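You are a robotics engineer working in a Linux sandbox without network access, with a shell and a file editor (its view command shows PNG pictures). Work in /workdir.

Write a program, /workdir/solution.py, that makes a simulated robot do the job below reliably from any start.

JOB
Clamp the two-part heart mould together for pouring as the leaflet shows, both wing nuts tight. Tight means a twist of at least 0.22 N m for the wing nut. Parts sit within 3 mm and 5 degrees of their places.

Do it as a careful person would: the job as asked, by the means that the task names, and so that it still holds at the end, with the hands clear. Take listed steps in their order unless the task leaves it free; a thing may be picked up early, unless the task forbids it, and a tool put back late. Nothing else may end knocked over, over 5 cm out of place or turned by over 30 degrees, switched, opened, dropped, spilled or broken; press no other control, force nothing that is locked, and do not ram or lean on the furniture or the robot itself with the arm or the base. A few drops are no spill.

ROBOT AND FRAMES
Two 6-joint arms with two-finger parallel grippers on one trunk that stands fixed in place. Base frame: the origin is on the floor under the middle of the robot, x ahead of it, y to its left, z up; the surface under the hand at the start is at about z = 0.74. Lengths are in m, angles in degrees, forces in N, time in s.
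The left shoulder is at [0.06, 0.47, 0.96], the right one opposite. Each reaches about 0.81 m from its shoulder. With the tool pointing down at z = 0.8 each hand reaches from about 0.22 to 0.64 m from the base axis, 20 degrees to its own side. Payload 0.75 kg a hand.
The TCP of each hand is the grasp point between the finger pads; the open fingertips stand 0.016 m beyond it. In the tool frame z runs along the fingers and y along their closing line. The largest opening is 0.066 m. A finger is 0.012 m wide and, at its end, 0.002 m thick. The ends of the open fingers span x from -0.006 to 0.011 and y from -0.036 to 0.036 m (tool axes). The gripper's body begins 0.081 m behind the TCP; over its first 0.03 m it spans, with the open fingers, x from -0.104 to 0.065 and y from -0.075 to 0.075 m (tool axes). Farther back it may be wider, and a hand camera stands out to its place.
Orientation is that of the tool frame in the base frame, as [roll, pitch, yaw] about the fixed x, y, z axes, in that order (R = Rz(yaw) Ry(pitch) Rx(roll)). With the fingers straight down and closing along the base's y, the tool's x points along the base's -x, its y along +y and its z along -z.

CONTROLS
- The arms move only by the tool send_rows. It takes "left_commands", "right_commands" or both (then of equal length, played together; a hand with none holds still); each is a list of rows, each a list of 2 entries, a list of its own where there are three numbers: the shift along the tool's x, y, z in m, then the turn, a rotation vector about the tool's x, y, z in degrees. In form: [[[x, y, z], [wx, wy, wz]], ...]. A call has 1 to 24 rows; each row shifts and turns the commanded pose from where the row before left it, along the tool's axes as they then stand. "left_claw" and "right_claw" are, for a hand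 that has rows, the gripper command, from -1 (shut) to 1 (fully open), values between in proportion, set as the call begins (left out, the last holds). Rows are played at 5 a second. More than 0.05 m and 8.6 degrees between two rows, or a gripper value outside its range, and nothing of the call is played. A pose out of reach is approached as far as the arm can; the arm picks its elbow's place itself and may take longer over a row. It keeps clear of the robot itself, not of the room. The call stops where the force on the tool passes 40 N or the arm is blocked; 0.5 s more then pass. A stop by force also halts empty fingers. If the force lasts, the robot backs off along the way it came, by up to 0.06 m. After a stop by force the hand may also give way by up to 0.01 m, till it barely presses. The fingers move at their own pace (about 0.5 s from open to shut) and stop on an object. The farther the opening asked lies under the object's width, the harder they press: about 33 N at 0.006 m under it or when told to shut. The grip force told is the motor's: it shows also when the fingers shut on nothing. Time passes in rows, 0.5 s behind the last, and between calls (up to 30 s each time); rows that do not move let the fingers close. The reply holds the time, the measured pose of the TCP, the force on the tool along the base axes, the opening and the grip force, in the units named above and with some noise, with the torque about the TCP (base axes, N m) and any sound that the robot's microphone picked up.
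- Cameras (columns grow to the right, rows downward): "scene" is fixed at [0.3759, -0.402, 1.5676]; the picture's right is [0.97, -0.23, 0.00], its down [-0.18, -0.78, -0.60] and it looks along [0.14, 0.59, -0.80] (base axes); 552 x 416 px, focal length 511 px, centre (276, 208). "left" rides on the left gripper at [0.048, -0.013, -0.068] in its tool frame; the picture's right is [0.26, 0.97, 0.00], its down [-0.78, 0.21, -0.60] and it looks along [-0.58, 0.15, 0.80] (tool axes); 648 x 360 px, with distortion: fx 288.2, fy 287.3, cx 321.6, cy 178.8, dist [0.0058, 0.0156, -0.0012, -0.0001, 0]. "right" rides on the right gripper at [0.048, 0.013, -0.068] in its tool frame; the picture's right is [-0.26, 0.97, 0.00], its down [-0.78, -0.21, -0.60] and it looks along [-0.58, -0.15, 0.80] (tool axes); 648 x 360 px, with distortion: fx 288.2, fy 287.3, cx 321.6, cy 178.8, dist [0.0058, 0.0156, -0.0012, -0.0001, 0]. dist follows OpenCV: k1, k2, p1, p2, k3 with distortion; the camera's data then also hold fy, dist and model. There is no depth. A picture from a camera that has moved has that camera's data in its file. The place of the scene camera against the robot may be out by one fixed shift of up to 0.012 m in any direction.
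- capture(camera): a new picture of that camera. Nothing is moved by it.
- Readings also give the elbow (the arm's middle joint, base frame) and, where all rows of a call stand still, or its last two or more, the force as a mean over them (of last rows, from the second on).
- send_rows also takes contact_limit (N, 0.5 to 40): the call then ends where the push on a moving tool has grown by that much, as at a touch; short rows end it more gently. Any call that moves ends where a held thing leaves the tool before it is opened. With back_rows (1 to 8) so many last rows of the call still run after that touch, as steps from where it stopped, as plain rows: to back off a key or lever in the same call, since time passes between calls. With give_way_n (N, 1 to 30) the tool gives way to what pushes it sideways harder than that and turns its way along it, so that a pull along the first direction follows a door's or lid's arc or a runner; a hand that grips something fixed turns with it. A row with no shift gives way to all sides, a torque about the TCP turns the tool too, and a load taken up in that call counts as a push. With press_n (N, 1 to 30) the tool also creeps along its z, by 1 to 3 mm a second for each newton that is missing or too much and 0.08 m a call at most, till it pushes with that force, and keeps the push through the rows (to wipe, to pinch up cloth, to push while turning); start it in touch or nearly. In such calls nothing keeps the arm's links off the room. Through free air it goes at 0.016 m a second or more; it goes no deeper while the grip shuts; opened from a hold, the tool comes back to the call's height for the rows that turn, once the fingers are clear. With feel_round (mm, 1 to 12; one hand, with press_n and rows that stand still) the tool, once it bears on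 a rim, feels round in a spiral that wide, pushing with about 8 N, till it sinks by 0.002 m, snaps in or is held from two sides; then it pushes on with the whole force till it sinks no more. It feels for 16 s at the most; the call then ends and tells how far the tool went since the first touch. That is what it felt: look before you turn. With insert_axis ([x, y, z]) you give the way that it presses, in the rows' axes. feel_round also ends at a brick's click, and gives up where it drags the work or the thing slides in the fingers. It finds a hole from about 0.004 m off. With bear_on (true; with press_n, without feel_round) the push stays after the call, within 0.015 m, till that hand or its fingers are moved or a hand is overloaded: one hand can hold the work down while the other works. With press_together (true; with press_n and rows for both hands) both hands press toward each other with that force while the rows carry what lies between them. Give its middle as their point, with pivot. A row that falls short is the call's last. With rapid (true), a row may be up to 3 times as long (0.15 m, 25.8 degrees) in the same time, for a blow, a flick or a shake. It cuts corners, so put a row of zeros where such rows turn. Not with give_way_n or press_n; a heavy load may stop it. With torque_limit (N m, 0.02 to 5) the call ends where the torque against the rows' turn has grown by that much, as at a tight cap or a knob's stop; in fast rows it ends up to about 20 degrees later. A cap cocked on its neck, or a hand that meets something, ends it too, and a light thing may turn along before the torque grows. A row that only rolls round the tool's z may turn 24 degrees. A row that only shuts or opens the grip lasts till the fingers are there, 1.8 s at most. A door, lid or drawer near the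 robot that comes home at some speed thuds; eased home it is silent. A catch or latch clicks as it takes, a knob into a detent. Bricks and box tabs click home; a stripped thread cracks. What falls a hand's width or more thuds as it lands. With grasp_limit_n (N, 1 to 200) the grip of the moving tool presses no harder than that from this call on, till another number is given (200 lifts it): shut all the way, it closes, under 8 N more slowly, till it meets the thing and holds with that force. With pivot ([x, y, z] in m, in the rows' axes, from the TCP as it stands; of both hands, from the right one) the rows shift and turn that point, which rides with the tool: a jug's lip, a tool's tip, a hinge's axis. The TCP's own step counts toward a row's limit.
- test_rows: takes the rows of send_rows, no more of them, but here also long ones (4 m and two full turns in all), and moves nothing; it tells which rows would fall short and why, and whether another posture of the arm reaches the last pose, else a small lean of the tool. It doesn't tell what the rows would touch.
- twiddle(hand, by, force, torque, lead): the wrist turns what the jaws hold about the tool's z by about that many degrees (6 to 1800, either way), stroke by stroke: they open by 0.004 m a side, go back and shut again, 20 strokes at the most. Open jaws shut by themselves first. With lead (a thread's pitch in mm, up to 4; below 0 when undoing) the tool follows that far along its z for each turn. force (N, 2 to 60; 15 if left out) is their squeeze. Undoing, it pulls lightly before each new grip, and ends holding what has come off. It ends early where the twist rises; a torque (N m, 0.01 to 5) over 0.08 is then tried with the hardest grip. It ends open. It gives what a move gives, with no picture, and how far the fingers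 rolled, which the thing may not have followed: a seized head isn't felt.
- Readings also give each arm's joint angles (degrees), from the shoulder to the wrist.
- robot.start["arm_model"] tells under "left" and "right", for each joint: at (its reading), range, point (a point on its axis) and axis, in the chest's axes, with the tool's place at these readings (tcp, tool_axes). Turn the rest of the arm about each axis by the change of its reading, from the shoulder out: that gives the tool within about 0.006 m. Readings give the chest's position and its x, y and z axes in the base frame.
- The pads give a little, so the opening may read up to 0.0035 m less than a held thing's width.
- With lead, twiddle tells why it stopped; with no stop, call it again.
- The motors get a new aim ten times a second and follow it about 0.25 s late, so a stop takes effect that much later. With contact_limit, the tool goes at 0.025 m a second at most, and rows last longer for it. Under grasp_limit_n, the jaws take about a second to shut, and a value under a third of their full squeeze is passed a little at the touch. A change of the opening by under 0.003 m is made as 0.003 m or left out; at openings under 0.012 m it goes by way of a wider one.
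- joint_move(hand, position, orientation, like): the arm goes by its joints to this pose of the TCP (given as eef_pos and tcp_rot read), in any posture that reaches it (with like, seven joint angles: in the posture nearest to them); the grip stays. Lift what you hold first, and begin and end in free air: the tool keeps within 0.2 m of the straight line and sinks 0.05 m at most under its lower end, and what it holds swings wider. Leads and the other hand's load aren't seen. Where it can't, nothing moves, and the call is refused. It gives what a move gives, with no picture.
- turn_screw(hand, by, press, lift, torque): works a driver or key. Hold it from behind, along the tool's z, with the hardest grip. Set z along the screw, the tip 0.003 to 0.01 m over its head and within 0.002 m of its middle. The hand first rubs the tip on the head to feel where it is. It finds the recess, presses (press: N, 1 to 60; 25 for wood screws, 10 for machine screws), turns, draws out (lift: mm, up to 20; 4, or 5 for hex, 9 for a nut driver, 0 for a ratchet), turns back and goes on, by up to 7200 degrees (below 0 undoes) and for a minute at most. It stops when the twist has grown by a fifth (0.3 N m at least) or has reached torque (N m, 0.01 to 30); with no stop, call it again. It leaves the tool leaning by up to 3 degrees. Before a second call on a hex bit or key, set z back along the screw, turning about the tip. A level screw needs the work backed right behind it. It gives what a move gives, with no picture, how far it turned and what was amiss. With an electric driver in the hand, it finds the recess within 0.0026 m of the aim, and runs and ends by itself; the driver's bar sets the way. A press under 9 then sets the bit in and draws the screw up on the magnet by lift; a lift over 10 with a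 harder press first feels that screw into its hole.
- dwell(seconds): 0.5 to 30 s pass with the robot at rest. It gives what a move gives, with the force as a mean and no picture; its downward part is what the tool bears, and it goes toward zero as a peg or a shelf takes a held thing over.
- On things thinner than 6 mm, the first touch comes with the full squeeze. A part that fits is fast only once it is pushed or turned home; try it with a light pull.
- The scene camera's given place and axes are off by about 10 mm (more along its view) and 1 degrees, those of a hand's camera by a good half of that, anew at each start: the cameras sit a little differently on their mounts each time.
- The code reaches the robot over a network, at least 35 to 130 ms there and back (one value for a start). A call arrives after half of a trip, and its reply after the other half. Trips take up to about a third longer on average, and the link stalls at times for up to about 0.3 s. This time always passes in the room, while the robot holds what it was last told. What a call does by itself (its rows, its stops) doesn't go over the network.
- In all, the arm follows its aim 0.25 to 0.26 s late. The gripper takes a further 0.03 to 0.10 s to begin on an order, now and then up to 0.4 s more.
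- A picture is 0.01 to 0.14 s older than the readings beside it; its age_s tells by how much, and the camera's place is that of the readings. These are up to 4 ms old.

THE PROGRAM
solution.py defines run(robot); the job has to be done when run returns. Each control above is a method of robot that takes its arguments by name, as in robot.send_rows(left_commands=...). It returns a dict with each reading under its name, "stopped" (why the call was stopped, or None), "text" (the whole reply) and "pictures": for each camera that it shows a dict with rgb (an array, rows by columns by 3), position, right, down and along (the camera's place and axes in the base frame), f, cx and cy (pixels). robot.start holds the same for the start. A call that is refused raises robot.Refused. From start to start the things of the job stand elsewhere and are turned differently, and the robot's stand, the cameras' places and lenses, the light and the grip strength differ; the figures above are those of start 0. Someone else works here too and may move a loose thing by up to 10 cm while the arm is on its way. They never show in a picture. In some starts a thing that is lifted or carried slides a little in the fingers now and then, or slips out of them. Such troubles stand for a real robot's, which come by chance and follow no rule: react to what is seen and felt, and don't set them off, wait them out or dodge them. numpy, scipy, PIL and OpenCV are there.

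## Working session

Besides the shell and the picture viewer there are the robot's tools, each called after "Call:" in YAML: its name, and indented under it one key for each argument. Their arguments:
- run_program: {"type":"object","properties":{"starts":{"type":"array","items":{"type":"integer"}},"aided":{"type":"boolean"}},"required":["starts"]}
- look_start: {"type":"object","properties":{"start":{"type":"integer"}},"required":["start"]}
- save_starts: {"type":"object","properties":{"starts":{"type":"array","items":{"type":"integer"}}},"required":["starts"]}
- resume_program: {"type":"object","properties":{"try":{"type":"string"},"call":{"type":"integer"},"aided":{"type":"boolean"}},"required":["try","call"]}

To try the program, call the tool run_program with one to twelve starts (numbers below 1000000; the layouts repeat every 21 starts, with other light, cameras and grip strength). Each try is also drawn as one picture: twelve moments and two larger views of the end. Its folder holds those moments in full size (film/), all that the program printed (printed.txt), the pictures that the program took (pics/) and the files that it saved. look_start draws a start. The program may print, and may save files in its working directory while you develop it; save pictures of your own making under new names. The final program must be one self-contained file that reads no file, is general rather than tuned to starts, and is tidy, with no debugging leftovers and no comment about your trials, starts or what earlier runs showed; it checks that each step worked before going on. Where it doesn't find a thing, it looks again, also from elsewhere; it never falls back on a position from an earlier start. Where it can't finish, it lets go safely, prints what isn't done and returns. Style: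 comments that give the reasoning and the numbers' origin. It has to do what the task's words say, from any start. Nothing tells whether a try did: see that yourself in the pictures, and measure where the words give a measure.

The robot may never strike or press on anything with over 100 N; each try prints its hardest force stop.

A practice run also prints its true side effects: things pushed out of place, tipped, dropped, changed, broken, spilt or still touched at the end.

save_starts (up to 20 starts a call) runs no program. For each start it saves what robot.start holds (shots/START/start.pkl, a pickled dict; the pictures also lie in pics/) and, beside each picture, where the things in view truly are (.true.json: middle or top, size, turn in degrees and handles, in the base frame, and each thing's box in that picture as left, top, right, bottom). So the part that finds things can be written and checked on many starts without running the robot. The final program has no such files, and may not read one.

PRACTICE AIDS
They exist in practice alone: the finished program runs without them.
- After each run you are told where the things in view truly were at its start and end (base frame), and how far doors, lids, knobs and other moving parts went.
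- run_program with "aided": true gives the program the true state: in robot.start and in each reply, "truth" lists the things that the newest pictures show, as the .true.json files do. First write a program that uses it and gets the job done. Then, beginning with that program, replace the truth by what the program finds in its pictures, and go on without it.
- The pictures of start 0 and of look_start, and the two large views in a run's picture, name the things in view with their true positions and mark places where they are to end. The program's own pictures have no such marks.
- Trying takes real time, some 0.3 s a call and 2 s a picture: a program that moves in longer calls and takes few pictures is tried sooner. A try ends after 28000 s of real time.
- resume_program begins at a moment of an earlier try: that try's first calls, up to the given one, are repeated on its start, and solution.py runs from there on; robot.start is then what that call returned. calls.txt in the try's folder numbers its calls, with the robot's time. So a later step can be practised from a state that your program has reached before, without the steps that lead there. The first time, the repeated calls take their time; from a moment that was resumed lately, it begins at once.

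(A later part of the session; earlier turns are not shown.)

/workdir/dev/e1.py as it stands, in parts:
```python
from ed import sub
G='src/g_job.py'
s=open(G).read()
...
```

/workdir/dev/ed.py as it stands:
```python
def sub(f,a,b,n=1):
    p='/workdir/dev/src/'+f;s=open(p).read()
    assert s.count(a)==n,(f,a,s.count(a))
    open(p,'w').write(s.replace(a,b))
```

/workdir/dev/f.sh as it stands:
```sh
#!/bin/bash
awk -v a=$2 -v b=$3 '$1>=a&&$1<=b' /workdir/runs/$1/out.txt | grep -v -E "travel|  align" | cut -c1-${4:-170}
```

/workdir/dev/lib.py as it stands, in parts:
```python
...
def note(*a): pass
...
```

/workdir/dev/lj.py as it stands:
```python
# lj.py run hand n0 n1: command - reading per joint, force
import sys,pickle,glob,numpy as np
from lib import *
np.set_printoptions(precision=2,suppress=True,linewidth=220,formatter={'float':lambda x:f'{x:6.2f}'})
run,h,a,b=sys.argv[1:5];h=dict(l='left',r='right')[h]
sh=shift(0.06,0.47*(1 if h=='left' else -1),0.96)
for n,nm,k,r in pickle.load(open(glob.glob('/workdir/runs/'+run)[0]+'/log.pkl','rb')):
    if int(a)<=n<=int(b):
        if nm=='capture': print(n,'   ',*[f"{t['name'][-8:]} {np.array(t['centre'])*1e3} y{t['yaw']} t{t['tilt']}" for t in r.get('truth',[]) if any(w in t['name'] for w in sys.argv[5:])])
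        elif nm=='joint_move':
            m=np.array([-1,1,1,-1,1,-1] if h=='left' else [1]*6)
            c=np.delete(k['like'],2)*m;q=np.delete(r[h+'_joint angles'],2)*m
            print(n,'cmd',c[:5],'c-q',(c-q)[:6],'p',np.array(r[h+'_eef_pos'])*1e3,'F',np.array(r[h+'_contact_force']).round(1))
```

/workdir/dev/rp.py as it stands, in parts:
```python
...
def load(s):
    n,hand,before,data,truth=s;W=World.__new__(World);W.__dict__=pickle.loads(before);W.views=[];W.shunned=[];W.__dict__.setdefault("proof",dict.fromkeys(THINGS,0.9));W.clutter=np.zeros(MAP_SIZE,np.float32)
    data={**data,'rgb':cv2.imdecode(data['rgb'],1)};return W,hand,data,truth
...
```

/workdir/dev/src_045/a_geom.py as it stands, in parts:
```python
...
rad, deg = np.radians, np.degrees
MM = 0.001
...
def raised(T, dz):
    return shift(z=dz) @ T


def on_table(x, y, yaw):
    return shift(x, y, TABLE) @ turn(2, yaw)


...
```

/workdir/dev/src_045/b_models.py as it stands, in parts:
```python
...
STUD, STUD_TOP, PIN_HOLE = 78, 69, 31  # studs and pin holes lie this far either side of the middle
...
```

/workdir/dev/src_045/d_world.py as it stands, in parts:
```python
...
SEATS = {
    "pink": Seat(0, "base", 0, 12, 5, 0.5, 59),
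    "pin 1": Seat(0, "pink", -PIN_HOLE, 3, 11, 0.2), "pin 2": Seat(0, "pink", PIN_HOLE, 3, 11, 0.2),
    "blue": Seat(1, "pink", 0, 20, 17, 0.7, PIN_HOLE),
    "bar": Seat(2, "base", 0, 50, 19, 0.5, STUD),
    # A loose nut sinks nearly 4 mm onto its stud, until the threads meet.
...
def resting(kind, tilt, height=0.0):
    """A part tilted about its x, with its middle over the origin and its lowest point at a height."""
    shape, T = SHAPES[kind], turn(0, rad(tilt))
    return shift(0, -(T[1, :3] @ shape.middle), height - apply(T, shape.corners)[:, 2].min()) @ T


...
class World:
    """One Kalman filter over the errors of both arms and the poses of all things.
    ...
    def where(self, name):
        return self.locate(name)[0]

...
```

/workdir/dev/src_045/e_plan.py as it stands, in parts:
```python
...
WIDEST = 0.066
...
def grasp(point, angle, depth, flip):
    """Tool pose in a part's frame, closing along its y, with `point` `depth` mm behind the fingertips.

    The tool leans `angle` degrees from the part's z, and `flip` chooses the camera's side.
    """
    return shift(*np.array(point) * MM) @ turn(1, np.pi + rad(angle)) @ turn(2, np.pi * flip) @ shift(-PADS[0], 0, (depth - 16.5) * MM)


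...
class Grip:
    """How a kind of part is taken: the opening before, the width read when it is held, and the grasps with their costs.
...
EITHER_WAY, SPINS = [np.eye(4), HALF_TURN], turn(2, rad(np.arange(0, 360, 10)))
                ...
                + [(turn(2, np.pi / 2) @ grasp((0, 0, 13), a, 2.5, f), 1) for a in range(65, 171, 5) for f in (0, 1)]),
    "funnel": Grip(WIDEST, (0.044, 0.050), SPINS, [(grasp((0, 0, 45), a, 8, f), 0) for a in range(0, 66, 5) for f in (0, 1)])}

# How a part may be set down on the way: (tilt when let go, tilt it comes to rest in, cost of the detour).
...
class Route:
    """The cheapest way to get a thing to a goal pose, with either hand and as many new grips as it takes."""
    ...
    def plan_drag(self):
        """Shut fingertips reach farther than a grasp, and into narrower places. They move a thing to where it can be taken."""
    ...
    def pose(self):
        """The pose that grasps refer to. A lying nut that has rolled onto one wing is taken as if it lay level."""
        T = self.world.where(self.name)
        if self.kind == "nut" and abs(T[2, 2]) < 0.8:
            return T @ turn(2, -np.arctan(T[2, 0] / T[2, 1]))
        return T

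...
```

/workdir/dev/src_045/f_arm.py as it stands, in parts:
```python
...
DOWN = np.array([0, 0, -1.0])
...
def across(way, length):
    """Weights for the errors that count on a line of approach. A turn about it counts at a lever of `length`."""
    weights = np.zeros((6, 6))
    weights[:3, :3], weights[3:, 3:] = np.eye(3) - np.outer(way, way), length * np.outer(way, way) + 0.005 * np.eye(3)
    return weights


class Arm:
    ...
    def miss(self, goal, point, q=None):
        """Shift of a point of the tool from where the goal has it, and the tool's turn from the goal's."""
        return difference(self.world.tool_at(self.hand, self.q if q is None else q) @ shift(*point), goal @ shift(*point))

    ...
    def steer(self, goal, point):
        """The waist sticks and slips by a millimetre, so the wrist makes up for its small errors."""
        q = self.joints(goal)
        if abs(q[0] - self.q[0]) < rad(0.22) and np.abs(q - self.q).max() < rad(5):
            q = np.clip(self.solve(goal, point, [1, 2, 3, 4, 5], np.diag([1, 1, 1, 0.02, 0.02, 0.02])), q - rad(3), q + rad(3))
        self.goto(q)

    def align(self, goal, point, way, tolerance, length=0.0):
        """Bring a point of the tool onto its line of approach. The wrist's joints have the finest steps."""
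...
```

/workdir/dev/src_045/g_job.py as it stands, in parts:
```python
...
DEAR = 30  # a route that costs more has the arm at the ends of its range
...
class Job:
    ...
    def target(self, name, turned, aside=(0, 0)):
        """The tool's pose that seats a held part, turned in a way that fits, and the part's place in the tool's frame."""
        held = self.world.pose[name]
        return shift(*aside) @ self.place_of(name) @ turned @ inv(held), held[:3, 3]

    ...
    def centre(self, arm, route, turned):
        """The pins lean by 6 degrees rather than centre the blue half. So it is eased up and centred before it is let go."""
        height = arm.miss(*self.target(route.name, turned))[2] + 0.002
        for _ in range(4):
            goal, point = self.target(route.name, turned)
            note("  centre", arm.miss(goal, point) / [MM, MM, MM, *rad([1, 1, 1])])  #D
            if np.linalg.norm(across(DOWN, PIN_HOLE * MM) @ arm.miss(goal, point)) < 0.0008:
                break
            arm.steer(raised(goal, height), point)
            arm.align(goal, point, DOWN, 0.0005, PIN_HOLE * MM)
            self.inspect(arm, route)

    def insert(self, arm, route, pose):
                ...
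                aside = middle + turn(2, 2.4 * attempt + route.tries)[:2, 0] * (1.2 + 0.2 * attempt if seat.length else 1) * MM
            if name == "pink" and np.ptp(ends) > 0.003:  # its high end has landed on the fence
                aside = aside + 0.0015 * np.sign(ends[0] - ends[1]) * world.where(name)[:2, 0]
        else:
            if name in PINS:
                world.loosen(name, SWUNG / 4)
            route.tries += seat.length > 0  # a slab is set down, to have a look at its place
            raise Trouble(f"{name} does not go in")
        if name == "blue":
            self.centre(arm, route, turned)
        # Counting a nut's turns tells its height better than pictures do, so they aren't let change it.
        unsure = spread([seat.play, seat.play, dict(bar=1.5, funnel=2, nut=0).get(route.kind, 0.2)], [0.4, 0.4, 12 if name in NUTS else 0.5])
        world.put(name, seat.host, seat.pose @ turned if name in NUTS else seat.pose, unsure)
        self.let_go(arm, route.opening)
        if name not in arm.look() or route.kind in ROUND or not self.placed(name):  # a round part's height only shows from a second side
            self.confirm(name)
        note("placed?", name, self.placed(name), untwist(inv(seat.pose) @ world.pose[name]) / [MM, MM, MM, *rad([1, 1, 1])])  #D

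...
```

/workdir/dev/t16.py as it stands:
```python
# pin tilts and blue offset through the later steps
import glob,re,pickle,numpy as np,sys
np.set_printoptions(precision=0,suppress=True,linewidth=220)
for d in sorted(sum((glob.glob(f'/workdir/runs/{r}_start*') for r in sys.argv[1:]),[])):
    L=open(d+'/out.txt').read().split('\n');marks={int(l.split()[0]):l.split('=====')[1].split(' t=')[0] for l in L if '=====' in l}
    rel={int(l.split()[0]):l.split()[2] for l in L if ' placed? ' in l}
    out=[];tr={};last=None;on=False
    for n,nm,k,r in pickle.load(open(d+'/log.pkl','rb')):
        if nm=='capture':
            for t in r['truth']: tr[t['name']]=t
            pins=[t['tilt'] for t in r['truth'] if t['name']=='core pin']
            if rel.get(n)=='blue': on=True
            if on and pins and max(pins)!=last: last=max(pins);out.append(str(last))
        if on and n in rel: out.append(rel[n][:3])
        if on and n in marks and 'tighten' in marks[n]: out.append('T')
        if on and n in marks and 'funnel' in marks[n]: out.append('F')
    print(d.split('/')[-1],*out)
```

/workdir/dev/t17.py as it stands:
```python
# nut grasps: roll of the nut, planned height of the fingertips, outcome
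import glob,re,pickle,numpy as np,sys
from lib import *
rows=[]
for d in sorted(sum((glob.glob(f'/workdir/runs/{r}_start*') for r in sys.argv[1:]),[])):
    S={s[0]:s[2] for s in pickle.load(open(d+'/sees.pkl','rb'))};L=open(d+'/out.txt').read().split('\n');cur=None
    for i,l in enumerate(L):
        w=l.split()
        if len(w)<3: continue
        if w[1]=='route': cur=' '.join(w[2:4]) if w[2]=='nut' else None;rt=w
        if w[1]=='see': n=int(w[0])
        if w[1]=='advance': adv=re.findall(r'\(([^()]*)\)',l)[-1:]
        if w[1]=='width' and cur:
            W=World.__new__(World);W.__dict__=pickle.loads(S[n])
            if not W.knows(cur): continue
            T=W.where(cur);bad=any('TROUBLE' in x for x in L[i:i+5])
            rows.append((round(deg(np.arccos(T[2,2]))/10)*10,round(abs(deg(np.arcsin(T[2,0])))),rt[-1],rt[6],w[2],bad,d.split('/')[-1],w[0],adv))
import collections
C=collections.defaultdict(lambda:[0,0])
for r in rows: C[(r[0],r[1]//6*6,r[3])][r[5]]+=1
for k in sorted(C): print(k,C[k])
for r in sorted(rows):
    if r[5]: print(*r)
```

```bash
cd /workdir/dev; python t25.py | grep -v cottage | awk '{for(i=1;i<=NF;i++) if($i=="reach" && $(i-1)>0.045) print}' | cut -c1-130 | tail -30; python lj.py 045_start152 l 208 216 | cut -c1-150; python lj.py 045_start152 r 208 216 | cut -c1-150; ./f.sh 045_start152 195 220 120
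```

```text
039_start160 868 clamp base [0.528 0.031 0.774] -> [0.469 0.11  0.774] 0.099 reach 0.642 0.545 0 0
039_start160 868 pink mould half [0.528 0.032 0.762] -> [0.469 0.111 0.762] 0.099 reach 0.641 0.544 0 0
042_start71 615 pouring funnel [ 0.329 -0.248  0.765] -> [ 0.287 -0.199  0.76 ] 0.065 reach 0.349 0.354 0 55
043_start91 752 pouring funnel [ 0.43  -0.352  0.765] -> [ 0.497 -0.307  0.757] 0.081 reach 0.388 0.466 0 68
044_start181 24 pink mould half [0.45  0.191 0.75 ] -> [0.471 0.282 0.75 ] 0.093 reach 0.48 0.452 0 0
045_start130 22 pink mould half [0.449 0.196 0.75 ] -> [0.427 0.132 0.75 ] 0.068 reach 0.476 0.499 0 0
045_start152 288 wing nut [ 0.635 -0.105  0.748] -> [ 0.629 -0.171  0.748] 0.066 reach 0.681 0.643 90 91
208 cmd [-24.44  55.46  60.44 -36.53  45.98] c-q [ -0.24  -0.54  -0.76   0.27  -0.62  -0.53] p [588.40 137.70 775.80] F [-10.20   4.70   3.30]
209 cmd [-24.67  56.38  59.45 -36.43  45.90] c-q [ -0.27  -0.62  -0.55   0.37  -0.60  -0.51] p [589.70 134.60 770.80] F [-11.00   4.60   2.80]
210 cmd [-24.94  57.45  58.28 -36.30  45.82] c-q [ -0.24  -0.65  -0.52   0.30  -0.58  -0.56] p [590.80 130.80 766.30] F [-10.70   5.10   3.70]
211 cmd [-25.16  58.31  57.32 -36.18  45.77] c-q [ -0.26  -0.69  -0.58   0.32  -0.63  -0.65] p [591.20 129.00 761.90] F [-11.60   5.70   3.80]
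213 cmd [-25.13  56.29  57.88 -36.03  46.49] c-q [ -0.13  -2.61  -0.12  -0.13   0.29  -0.09] p [591.20 128.40 762.00] F [ 13.00  -5.50  -6.90]
214 cmd [-24.91  52.97  58.15 -34.27  48.89] c-q [  0.19  -2.63   0.05   0.03   0.09  -0.47] p [591.70 128.00 793.40] F [ 11.00  -5.80  -5.40]
216    
208 cmd [ 24.44  55.46  60.44  36.53  45.98] c-q [ 13.74  82.86 -63.76  34.53 -37.62 101.13] p [266.30 -424.20 1018.30] F [  1.70  -0.40   0.30]
209 cmd [ 24.67  56.38  59.45  36.43  45.90] c-q [ 13.97  83.78 -64.75  34.43 -37.70 101.41] p [266.30 -424.20 1018.30] F [  1.90   0.60   0.90]
210 cmd [ 24.94  57.45  58.28  36.30  45.82] c-q [ 14.24  84.85 -65.92  34.30 -37.78 101.76] p [266.30 -424.20 1018.40] F [  1.10   1.40  -0.20]
211 cmd [ 25.16  58.31  57.32  36.18  45.77] c-q [ 14.46  85.71 -66.88  34.18 -37.83 102.05] p [266.30 -424.20 1018.40] F [  1.30   0.00   0.00]
213 cmd [ 25.13  56.29  57.88  36.03  46.49] c-q [ 14.43  83.69 -66.32  34.03 -37.11 102.39] p [266.30 -424.20 1018.40] F [  0.70   1.00   0.30]
214 cmd [ 24.91  52.97  58.15  34.27  48.89] c-q [ 14.21  80.37 -66.05  32.27 -34.71 104.97] p [266.30 -424.20 1018.40] F [  1.10   0.20   0.20]
216    
 200   see l blue:0.97/171[ 3.  -4.1  0.6 -0.3  0.1]
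 200 placed? blue True [ 0.23 -0.94  0.14 -0.08 -0.12 -0.02]
 200 ===== lay the bar on t=189.3 real=286
 200 route bar left 15.8 True [88.  4. 16.] 36.0
 204   see l base:0.66/101[ 2.8 -4.5 -0.1 -0.3  0.1] bar:0.76/81[ 3.7 -6.5  0.1 -0.6  0.1]
 207   see l base:0.73/67[ 2.7 -4.5 -0.1 -0.3  0.1] bar:0.68/87[ 3.7 -6.4  0.1 -0.5  0.1]
 208   advance [(0.4, -0.1, 1.0)]
 211   advance [(-1.0, 5.8, 9.0), (0.0, 1.9, 4.6), (0.4, 0.1, 0.2)]
 212 width 0.0435
 216   see l base:0.61/80[ 2.7 -4.5 -0.1 -0.3  0.1] bar^:0.45/62[-0.9  3.5 -1.5 -1.   0.8]
 216 destination [0.36 0.1  0.74] False
```

```bash
cd /workdir/dev; cat > /tmp/e3.py <<'EOF'
from ed import sub
sub('e_plan.py','''    "funnel": Grip(WIDEST, (0.044, 0.050), SPINS, [(grasp((0, 0, 45), a, 8, f), 0) for a in range(0, 66, 5) for f in (0, 1)])}
''','''    # The funnel is taken across its rim. The very edge gives more reach, and a lying funnel can be taken from the spout's side.
    "funnel": Grip(WIDEST, (0.044, 0.050), SPINS,
                   [(grasp((0, 0, z), a, d, f), c) for a in range(0, 66, 5) for f in (0, 1) for z, d, c in [(45, 8, 0), (47, 4, 5)]],
                   [(grasp((0, 0, z), a, 1, f), 0) for a in range(0, 126, 5) for f in (0, 1) for z in (42, 47)])}
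''')
EOF
PYTHONPATH=. python /tmp/e3.py; ./mk.py tr=10 n=1400; python - <<'EOF'
import json
L=json.load(open('/workdir/dev/layouts.json'))
for k,v in (L.items() if isinstance(L,dict) else enumerate(L)):
    for t in (v if isinstance(v,list) else v.values()):
        if isinstance(t,dict) and 'funnel' in t.get('name',''): print(k,t['centre'][:2],round(((t['centre'][0]-.06)**2+(t['centre'][1]+.47)**2)**.5,3),end='; ')
EOF
cat > t26.py <<'EOF'
from t19 import *
W=World.__new__(World);W.__dict__=pickle.load(open('/tmp/w157.pkl','rb'))
def cost(T):
    W.pose['funnel']=T;t=time.time();R=Route(W,'funnel',W.where('bar')@SEATS['funnel'].pose);c=R.cost
    if c>DEAR: R.plan_drag()
    return f"{c:.0f}{'r' if R.rough else ''}{'>%.0f'%R.cost if R.pull is not None else ''}({time.time()-t:.0f}s)"
print(cost(W.pose['funnel']))
for x,y in [(0.70,-0.2),(0.73,-0.2),(0.76,-0.2)]:
    print(x,y,[cost(on_table(x,y,rad(yaw))@resting('funnel',65)) for yaw in (22,67,112,202,292)],flush=True)
EOF
OMP_NUM_THREADS=1 timeout 560 python t26.py
```

```text
0 [0.425, -0.075] 0.538; 1 [0.512, -0.371] 0.463; 2 [0.441, -0.223] 0.454; 3 [0.409, -0.296] 0.39; 4 [0.389, -0.241] 0.401; 5 [0.289, -0.246] 0.32; 6 [0.651, -0.238] 0.635; 7 [0.43, -0.352] 0.388; 8 [0.33, -0.248] 0.35; 9 [0.511, -0.255] 0.5; 10 [0.665, -0.174] 0.674; 11 [0.519, -0.097] 0.591; 12 [0.423, -0.135] 0.494; 13 [0.365, -0.132] 0.455; 14 [0.452, -0.275] 0.438; 15 [0.345, -0.281] 0.342; 16 [0.559, -0.353] 0.513; 17 [0.489, -0.223] 0.495; 18 [0.462, -0.154] 0.511; 19 [0.322, -0.256] 0.338; 20 [0.744, -0.299] 0.705; 14(6s)
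0.7 -0.2 ['15r(6s)', '17r(6s)', '19r(6s)', '15r(7s)', '5(6s)']
0.73 -0.2 ['inf(6s)', 'inf(6s)', 'inf(6s)', 'inf(6s)', '7(6s)']
0.76 -0.2 ['inf(6s)', 'inf(6s)', 'inf(6s)', 'inf(6s)', 'inf(6s)']
```

```bash
cd /workdir/dev; OMP_NUM_THREADS=1 python t16.py 045 | cut -c1-260; for r in /workdir/runs/045_start*; do echo ${r##*/} $(grep "centre\|placed? blue" $r/out.txt | sed 's/.*centre \[ */(/;s/.*placed? blue/=>/' | awk '{printf "%s %s %s | ",$1,$2,$3}'); done
```

```text
045_start130 1 blu 0 1 0 1 bar nut nut 0 T T F fun
045_start132 2 blu bar nut nut 1 T T F 3 4 fun
045_start137 0 blu bar nut nut T T F 1 fun
045_start143 0 blu bar nut nut T T F fun
045_start148 0 blu bar nut nut T T F 1 fun
045_start152 1 blu bar nut nut T T F fun
045_start157 0 blu bar nut nut T T F
045_start159 0 blu bar nut nut T T F fun
045_start170 2 blu 3 bar nut nut 2 T 1 T F 0 fun
045_start171 0 blu bar nut nut T T F fun
045_start189 0 blu nut nut T T F fun
045_start196 1 blu bar nut nut 0 T T F fun
045_start130 (0.94 1.26 0.79 | (0.43 0.25 2.73 | => True [-0.46 |
045_start132 (0.44 -1.15 1.05 | (1.09 0.62 3.36 | (1.56 -1.44 4.37 | (0.18 0.46 2.63 | => True [ |
045_start137 (0.55 2.76 1.53 | (0.34 0.22 2.99 | => True [-0.05 |
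045_start143 (1.23 2.01 0.72 | (0.09 0.34 2.8 | => True [-0.21 |
045_start148 (-0.39 0.13 0.46 | => True [ |
045_start152 (0.51 -0.56 0.67 | => True [ |
045_start157 (0.98 -1.62 0.46 | (0.66 1.53 3.15 | (-0.21 0.55 1.78 | => True [ |
045_start159 (0.67 -1.02 0.58 | (0.34 -0.38 2.44 | => True [ |
045_start170 (-3.09 1.87 1.26 | (0.52 -0.01 2.71 | => True [ |
045_start171 (-1.86 0.52 0.76 | (0.24 0.07 2.9 | => True [-0.21 |
045_start189 (0.65 -1.36 0.6 | (-0.59 0.36 3.58 | => True [ |
045_start196 (0.77 0.18 0.36 | => True [ |
```

```bash
cd /workdir/dev; sed -n '/===== set the funnel/,$p' /workdir/runs/045_start132/out.txt | cut -c1-190; python - <<'EOF'
import pickle,numpy as np
last={}
for n,nm,k,r in pickle.load(open('/workdir/runs/045_start132/log.pkl','rb')):
    if n<620: continue
    v={t['name'][:9]+str(round(t['centre'][1],2)) if 'pin' in t['name'].split() else t['name'][:9]:(tuple(np.round(np.array(t['centre'])*1e3).astype(int).tolist()),t['tilt']) for t in r.get('truth',[]) if any(w in t['name'] for w in ('funnel','mould half','clamp b','pin')) and 'rest' not in t['name']}
    ch={a:b for a,b in v.items() if last.get(a)!=b};last.update(v)
    if ch and n>640: print(n,ch)
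EOF
```

```text
 622 ===== set the funnel in t=790.8 real=1604
 622 route funnel right 2.7 False [ 1. -0. 54.] 25.0
 622 travel 1 0.012
 623 travel 1 0.012
 626   see r bar:0.92/52[-9.   3.6 -0.  -0.2  0.2]
 627 travel 1 0.012
 630   see r funnel:0.96/188[-7.1  3.7  0.   0.   0.1]
 630 travel 1 0.012
 633   see r funnel:0.89/184[-7.1  3.8  0.   0.   0.1]
 634   advance [(0.2, -0.1, 0.4)]
 634   align [0.4]
 637   advance [(-4.9, -1.9, 8.7), (-2.1, -0.5, 3.7), (-0.1, 0.1, 0.4)]
 637   align [0.2]
 638 width 0.047
 642   see r funnel^:0.80/153[-7.3  4.   0.6  0.   0.3]
 642 destination [ 0.4  -0.01  0.78] True
 642 travel 1 0.012
 645   see r bar:0.95/37[-8.8  3.6 -0.  -0.2  0.2] funnel^:0.79/152[-8.6  3.3  0.9  0.   0.4]
 646   advance [(1.5, 1.0, 0.4)]
 648   see r bar:0.90/31[-8.9  3.6 -0.  -0.2  0.2] funnel^:0.79/152[-9.   3.7  0.7  0.   0.3]
 650   advance [(1.6, 1.0, 2.2), (-0.6, -1.6, -2.5)]
 652   align [1.7, 1.7, 0.7]
 653   advance [(1.6, 1.7, 21.8)]
 654   feel [-0.41  0.37] [-0.85 -0.18 14.23] 0.6
 663   advance [(0.7, 0.4, 15.6), (1.1, 0.7, 13.3), (1.4, 1.3, 12.7), (1.4, 1.1, 10.8), (1.5, 1.1, 9.5), (1.4, 1.2, 7.8), (1.5, 1.4, 5.8), (1.2, 1.1, 4.2), (1.4, 1.4, 4.0)]
 664   feel [ 0.07 -0.77] [ 0.6   0.5  -0.05] 1.4
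 665   feel [0.58 0.76] [ 0.98  1.85 -0.01] 0.8
 668   see r pink!:0.00/31 bar!:0.59/21 funnel^:0.74/133[-8.5  3.5 -0.5  0.   0.6]
 668 left -0.0 proud -0.4 -0.4
 674   see r bar:0.91/39[-8.8  2.7 -0.   0.8  0.2] funnel:0.90/155[-9.   2.3  0.5  0.   0.3]
 674 travel 1 0.012
 675 travel 1 0.012
 679   see l bar:0.90/148[-8.8  2.5 -0.1  0.8  0.2] funnel:0.94/171[-8.9  2.4  0.2  0.   0.3]
 679 placed? funnel True [ 1.97  0.01  0.4   0.09  0.19 -0.02]
 679 travel 1 0.012
 680 END t=847.7 real=1748
643 {'pouring f': ((406, -5, 845), 0)}
644 {'pouring f': ((407, -6, 845), 0)}
646 {'pouring f': ((410, -7, 832), 0)}
647 {'pouring f': ((410, -8, 831), 0)}
649 {'pouring f': ((409, -8, 828), 0)}
650 {'pouring f': ((408, -10, 823), 0)}
652 {'pouring f': ((409, -8, 823), 0)}
653 {'pouring f': ((409, -7, 823), 0)}
654 {'pouring f': ((407, -9, 819), 1)}
655 {'pouring f': ((408, -8, 817), 1)}
656 {'pouring f': ((408, -8, 814), 1)}
658 {'pouring f': ((408, -8, 812), 1)}
659 {'pouring f': ((408, -8, 810), 1)}
660 {'pouring f': ((408, -8, 809), 1)}
661 {'pouring f': ((408, -8, 807), 1)}
662 {'pouring f': ((408, -8, 805), 1)}
663 {'pouring f': ((408, -7, 805), 1)}
664 {'core pin0.02': ((422, 19, 772), 2), 'clamp bar': ((408, -8, 794), 0), 'pouring f': ((408, -8, 805), 0)}
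665 {'core pin0.02': ((422, 19, 772), 1), 'pouring f': ((408, -7, 805), 0)}
666 {'core pin-0.04': ((394, -36, 772), 2), 'core pin0.02': ((422, 19, 772), 3), 'blue moul': ((409, -7, 781), 0), 'pouring f': ((409, -7, 805), 0)}
667 {'core pin-0.04': ((394, -36, 772), 3), 'core pin0.02': ((423, 19, 772), 3), 'pouring f': ((409, -6, 805), 0)}
669 {'core pin0.02': ((423, 19, 772), 4)}
```

```bash
cd /workdir/dev; cat > /tmp/e4.py <<'EOF'
from ed import sub
sub('g_job.py','''        """The pins lean by 6 degrees rather than centre the blue half. So it is eased up and centred before it is let go."""
        height = arm.miss(*self.target(route.name, turned))[2] + 0.002
        for _ in range(4):
            goal, point = self.target(route.name, turned)
            note("  centre", arm.miss(goal, point) / [MM, MM, MM, *rad([1, 1, 1])])  #D
            if np.linalg.norm(across(DOWN, PIN_HOLE * MM) @ arm.miss(goal, point)) < 0.0008:
                break
            arm.steer(raised(goal, height), point)
            arm.align(goal, point, DOWN, 0.0005, PIN_HOLE * MM)
''','''        """Ease the blue half or the funnel up and centre it, before it is let go.

        The pins lean by 6 degrees rather than centre that half, and the funnel takes it along.
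        The funnel is lifted less, as its shoulder would come to rest on the bar from 3 mm on.
        """
        length, (lift, near) = SEATS[route.name].length, dict(blue=(2, 0.8), funnel=(0.7, 1.2))[route.name]
        height = arm.miss(*self.target(route.name, turned))[2] + lift * MM
        for _ in range(4):
            goal, point = self.target(route.name, turned)
            note("  centre", arm.miss(goal, point) / [MM, MM, MM, *rad([1, 1, 1])])  #D
            if np.linalg.norm(across(DOWN, length) @ arm.miss(goal, point)) < near * MM:
                break
            arm.steer(raised(goal, height), point)
            arm.align(goal, point, DOWN, 0.0005, length)
''')
sub('g_job.py','''        if name == "blue":
            self.centre''','''        if name in ("blue", "funnel"):
            self.centre''')
EOF
PYTHONPATH=. python /tmp/e4.py; ./mk.py tr=10 n=1400; grep -h "placed? funnel" /workdir/runs/04[45]_start*/out.txt | awk '{printf "%s %s %s %s %s| ",$4,$5,$6,$7,$8}'; echo; OMP_NUM_THREADS=1 python t17.py 045; for r in 137; do sed -n '/===== run the first/,/===== tighten the first/p' /workdir/runs/045_start$r/out.txt | grep "route\|TROUBLE\|width\|destin\|found\|placed" | cut -c1-110; done
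```

```text
True [-0.47 0.05 0.04 0.03| True [ 0.1 0.38 0.47| True [0.85 0.16 0.21 0.08| True [ 0.64 -0.94 0.29| True [-0.62 0.22 0.28 0.04| True [ 1.13 -0.47 0.74| True [ 0.25 -0.45 0.47| True [-0. -1.09 0.28 -0.06| True [1.02 0.32 0.5 0.21| True [-0.06 -1.23 0.31 -0.07| True [-0.06 -0.47 0.23 0.| True [-0.01 -0.88 0.21 0.07| True [ 1.97 0.01 0.4| True [-0.83 -0.19 0.2 -0.01| True [ 0.58 -0.77 0.39| True [-0.63 -0.68 0.21 -0.06| True [ 1.03 -0.58 0.24| True [ 0.76 -0.16 0.05| True [ 0.11 -1.08 0.49| True [ 0.94 -0.11 0.33| True [ 0.07 -0.03 0.34| True [ 0.26 0.42 0.08| 
(0, 0, 'False') [24, 0]
(90, 0, 'False') [18, 0]
(90, 0, 'True') [3, 0]
(90, 6, 'False') [0, 1]
(90, 18, 'False') [7, 4]
(120, 0, 'False') [6, 0]
(120, 0, 'True') [1, 0]
90 7 60.0 False 0.0375 True 045_start170 426 ['-0.3, 0.8, 1.1']
90 18 65.0 False 0.0 True 045_start137 386 ['1.4, -0.5, 0.9']
90 18 65.0 False 0.0365 True 045_start137 507 ['0.8, 0.6, 1.1']
90 18 80.0 False 0.003 True 045_start137 528 ['0.2, 0.6, 0.2']
90 19 60.0 False 0.0362 True 045_start137 453 ['1.9, -0.2, 1.2']
 326 route nut 1 right 8.2 False [ 0. 11. 15.] 75.0
 333 TROUBLE nut 1 does not show
 340   found nut 1 0.73 [ 0.49 -0.19  0.75]
 343 route nut 1 right 13.2 False [ 0. 10.  7.] 115.0
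 355 width 0.0375
 359 destination [ 0.41 -0.22  0.75] False
 372 route nut 1 right 7.0 False [ 0. 11. 17.] 65.0
 386 width 0.0
 390 TROUBLE missed nut 1
 400   found nut 1 0.8 [ 0.39 -0.19  0.75]
 403 route nut 1 right 13.2 False [ 0. 10.  7.] 115.0
 417 width 0.0375
 421 destination [ 0.41 -0.22  0.75] False
 434 route nut 1 right 7.1 False [ 0.  8. 23.] 60.0
 453 width 0.0362
 454 TROUBLE nut 1 slipped out
 465   found nut 1 0.8 [ 0.4  -0.21  0.75]
 465 route nut 1 right 13.3 False [ 0. 10.  7.] 115.0
 477 width 0.0375
 481 destination [ 0.43 -0.23  0.75] False
 493 route nut 1 right 7.2 False [ 0. 11. 17.] 65.0
 507 width 0.0365
 508 TROUBLE nut 1 slipped out
 516   found nut 1 0.89 [ 0.42 -0.25  0.75]
 516 route nut 1 right 8.8 False [ 0. 10. 20.] 80.0
 528 width 0.003
 532 TROUBLE missed nut 1
 542   found nut 1 0.8 [ 0.43 -0.25  0.74]
 545 route nut 1 right 0.2 False [ 0.  4. 26.] 5.0
 557 width 0.0375
 561 destination [ 0.43 -0.06  0.81] True
 579 placed? nut 1 True [ 0.19  0.25  0.   -0.25  0.14 -9.82]
 650 route nut 2 right 14.0 False [0. 8. 7.] 120.0
 662 width 0.0375
 666 destination [ 0.43 -0.23  0.75] False
 688   found nut 2 0.85 [ 0.42 -0.23  0.75]
 688 route nut 2 right 13.0 False [ 0. 10.  7.] 115.0
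 700 width 0.0375
 704 destination [ 0.43 -0.23  0.75] False
 717 route nut 2 right 6.9 False [ 0. 11. 17.] 65.0
 728 width 0.0367
 732 destination [ 0.38 -0.23  0.74] False
 746 route nut 2 right 0.0 False [ 0.  3. 26.] 0.0
 757 width 0.0375
 761 destination [ 0.28 -0.05  0.81] True
 784 placed? nut 2 True [-0.14  0.06  0.   -0.05 -0.06 20.23]
```

```bash
cd /workdir/dev; OMP_NUM_THREADS=1 python t18.py 045 | cut -c1-150; for a in "383 387" "447 454" "503 508"; do python lj.py 045_start137 r $a | cut -c1-150; echo; done; ./f.sh 045_start137 376 386 160; ./f.sh 045_start137 440 454 160;  ./f.sh 045_start137 497 508 160
```

```text
False 65.0 3 0.0368 low [ 5.4 17.5 15.4] high [  0.3 -18.7   5.1] corners [0.5 4.7] 045_start152 381
False 65.0 3 0.0366 low [ 4.9 17.4 15.7] high [ -0.2 -18.6   4.8] corners [0.2 4.4] 045_start148 606
False 65.0 3 0.0367 low [  5.2 -18.   15.7] high [ 0.1 18.1  5.1] corners [0.4 4.7] 045_start137 728
False 60.0 2 0.0367 low [ 0.8 17.3 16. ] high [  7.  -18.6   5.2] corners [5.5 0.4] 045_start189 550
False 65.0 3 0.0369 low [ 1.6 17.3 16.2] high [  6.7 -18.8   5.4] corners [5.1 0.8] 045_start170 455
False 65.0 2 0.0374 low [  4.7 -18.   16.4] high [-0.4 18.2  5.8] corners [0.7 4.9] 045_start196 543
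False 70.0 1 0.0359 low [  4.2 -18.7  16.6] high [-0.1 17.4  5.7] corners [0.7 4.4] 045_start159 351
True 80.0 7 0.003 low [ 2.  18.6 15.5] high [  4.  -17.5   3.7] corners [2.5 0.7] 045_start137 528
True 65.0 6 0.0365 low [ 4.9 17.9 15.7] high [  0.  -18.3   5.3] corners [0.5 4.7] 045_start137 507
True 60.0 4 0.0362 low [ 0.8 19.1 16.3] high [  6.9 -16.9   5.5] corners [5.9 0.7] 045_start137 453
True 65.0 2 0.0 low [  4.3 -17.9  16.6] high [-0.7 18.1  5.5] corners [0.8 5.1] 045_start137 386
383 cmd [ 24.93  44.40  85.16  23.44  66.04] c-q [  0.13  -0.30   0.16   0.64  -0.16  -0.57] p [428.90 -221.70 758.80] F [  2.30  -0.70   8.40]
384 cmd [ 24.93  44.62  85.28  23.44  66.04] c-q [  0.23  -0.08   0.28   0.44  -0.06  -0.57] p [429.10 -221.80 758.90] F [  4.00  -0.30   6.80]
385 cmd [ 24.93  44.62  85.28  23.55  66.28] c-q [  0.33  -0.08   0.28   0.35   0.08  -0.64] p [428.90 -221.90 759.00] F [  1.90  -0.80   8.10]

447 cmd [ 22.87  48.27  80.31  26.10  72.09] c-q [  0.47  -0.13   0.31   0.10   0.09  -0.52] p [436.10 -224.40 755.70] F [  0.40  -0.70   7.80]
448 cmd [ 22.87  48.27  80.31  26.10  72.35] c-q [  0.47  -0.13   0.31  -0.00   0.35  -0.56] p [436.10 -224.40 755.80] F [  5.90   1.70   6.90]
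449 cmd [ 22.87  48.27  80.31  26.08  72.59] c-q [  0.57  -0.23   0.21  -0.12   0.19   0.29] p [434.30 -225.20 755.90] F [ -4.10  -2.10   3.80]
450 cmd [ 22.87  48.27  80.31  26.21  72.32] c-q [  0.57  -0.23   0.21   0.11  -0.18  -0.06] p [434.10 -225.60 755.50] F [  0.80  -0.40   4.90]
451 cmd [ 22.87  48.27  80.31  26.48  72.00] c-q [  0.57  -0.23   0.21   0.28  -0.40  -0.47] p [434.30 -225.50 755.50] F [ -0.80  -2.10   7.10]
452 cmd [ 22.87  48.27  80.31  26.72  71.74] c-q [  0.57  -0.23   0.21   0.42  -0.66  -0.96] p [434.40 -225.40 755.50] F [  4.30  -1.40   9.90]
454 cmd [ 22.26  45.98  80.42  26.57  73.31] c-q [  0.16  -1.72   0.12  -0.13   0.01   0.13] p [433.70 -225.60 762.80] F [ -3.80  -1.30   0.70]

503 cmd [ 46.50  38.16  98.50 -32.73  50.14] c-q [ -0.10  -0.24   0.10  -0.23  -0.16  -0.02] p [416.40 -213.10 757.90] F [ -0.50   1.20   5.60]
504 cmd [ 46.50  38.16  98.50 -32.40  50.31] c-q [ -0.10  -0.24   0.10   0.10   0.01  -0.12] p [416.30 -213.10 757.80] F [  0.60   1.20   6.40]
505 cmd [ 46.50  38.16  98.50 -32.11  50.48] c-q [ -0.20  -0.24   0.10   0.49   0.18  -0.12] p [416.20 -213.10 757.80] F [  3.50   4.00   6.20]
506 cmd [ 46.50  38.16  98.50 -31.85  50.64] c-q [ -0.10  -0.24   0.20   0.15   0.24   0.39] p [415.50 -213.20 757.60] F [ -1.20  -2.50   5.80]
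508 cmd [ 46.51  36.03  98.44 -32.06  51.25] c-q [ -0.09  -1.37   0.14  -0.16   0.35  -0.02] p [416.50 -212.20 765.00] F [ -1.00  -1.50   1.70]

 378   see r base:0.91/67[ 0.7 -3.7 -0.  -0.3  0.1] pink!:0.26/33 nut 1:0.87/119[-0.5 -5.   0.3 -0.8  0.1]
 379   advance [(0.5, 0.4, 0.6)]
 384   advance [(4.3, -2.1, 9.8), (2.4, -1.0, 4.9), (1.2, -0.4, 0.8), (1.2, -0.4, 0.8), (1.4, -0.5, 0.9)]
 386 width 0.0
 440   see r nut 1:0.87/137[-1.2 -5.3  0.3 -0.4  0.1]
 441   advance [(0.8, 0.1, 0.2)]
 446   advance [(4.8, -2.9, 8.8), (2.6, -0.6, 3.9), (1.6, 0.0, 1.1), (1.9, -0.3, 1.2), (1.9, -0.2, 1.2)]
 453 width 0.0362
 454 STOP stopped (right hand): the held thing left the tool; the commanded pose is now the measured one
 454 TROUBLE nut 1 slipped out
 499   see r nut 1:0.92/120[-0.8 -5.6  0.4  0.  -0.1]
 500   advance [(0.5, 0.5, 0.4)]
 503   advance [(-2.8, 3.8, 8.9), (-0.8, 1.5, 3.8), (0.8, 0.6, 1.1)]
 507 width 0.0365
 508 STOP stopped (right hand): the held thing left the tool; the commanded pose is now the measured one
 508 TROUBLE nut 1 slipped out
```

```bash
cd /workdir; wc -l dev/src/*.py; ls runs | tail -15
```

```text
   129 dev/src/a_geom.py
   116 dev/src/b_models.py
   243 dev/src/c_vision.py
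   479 dev/src/d_world.py
   325 dev/src/e_plan.py
   240 dev/src/f_arm.py
   529 dev/src/g_job.py
  2061 total
044_start96
044_start98
044_start99
045_start130
045_start132
045_start137
045_start143
045_start148
045_start152
045_start157
045_start159
045_start170
045_start171
045_start189
045_start196
```

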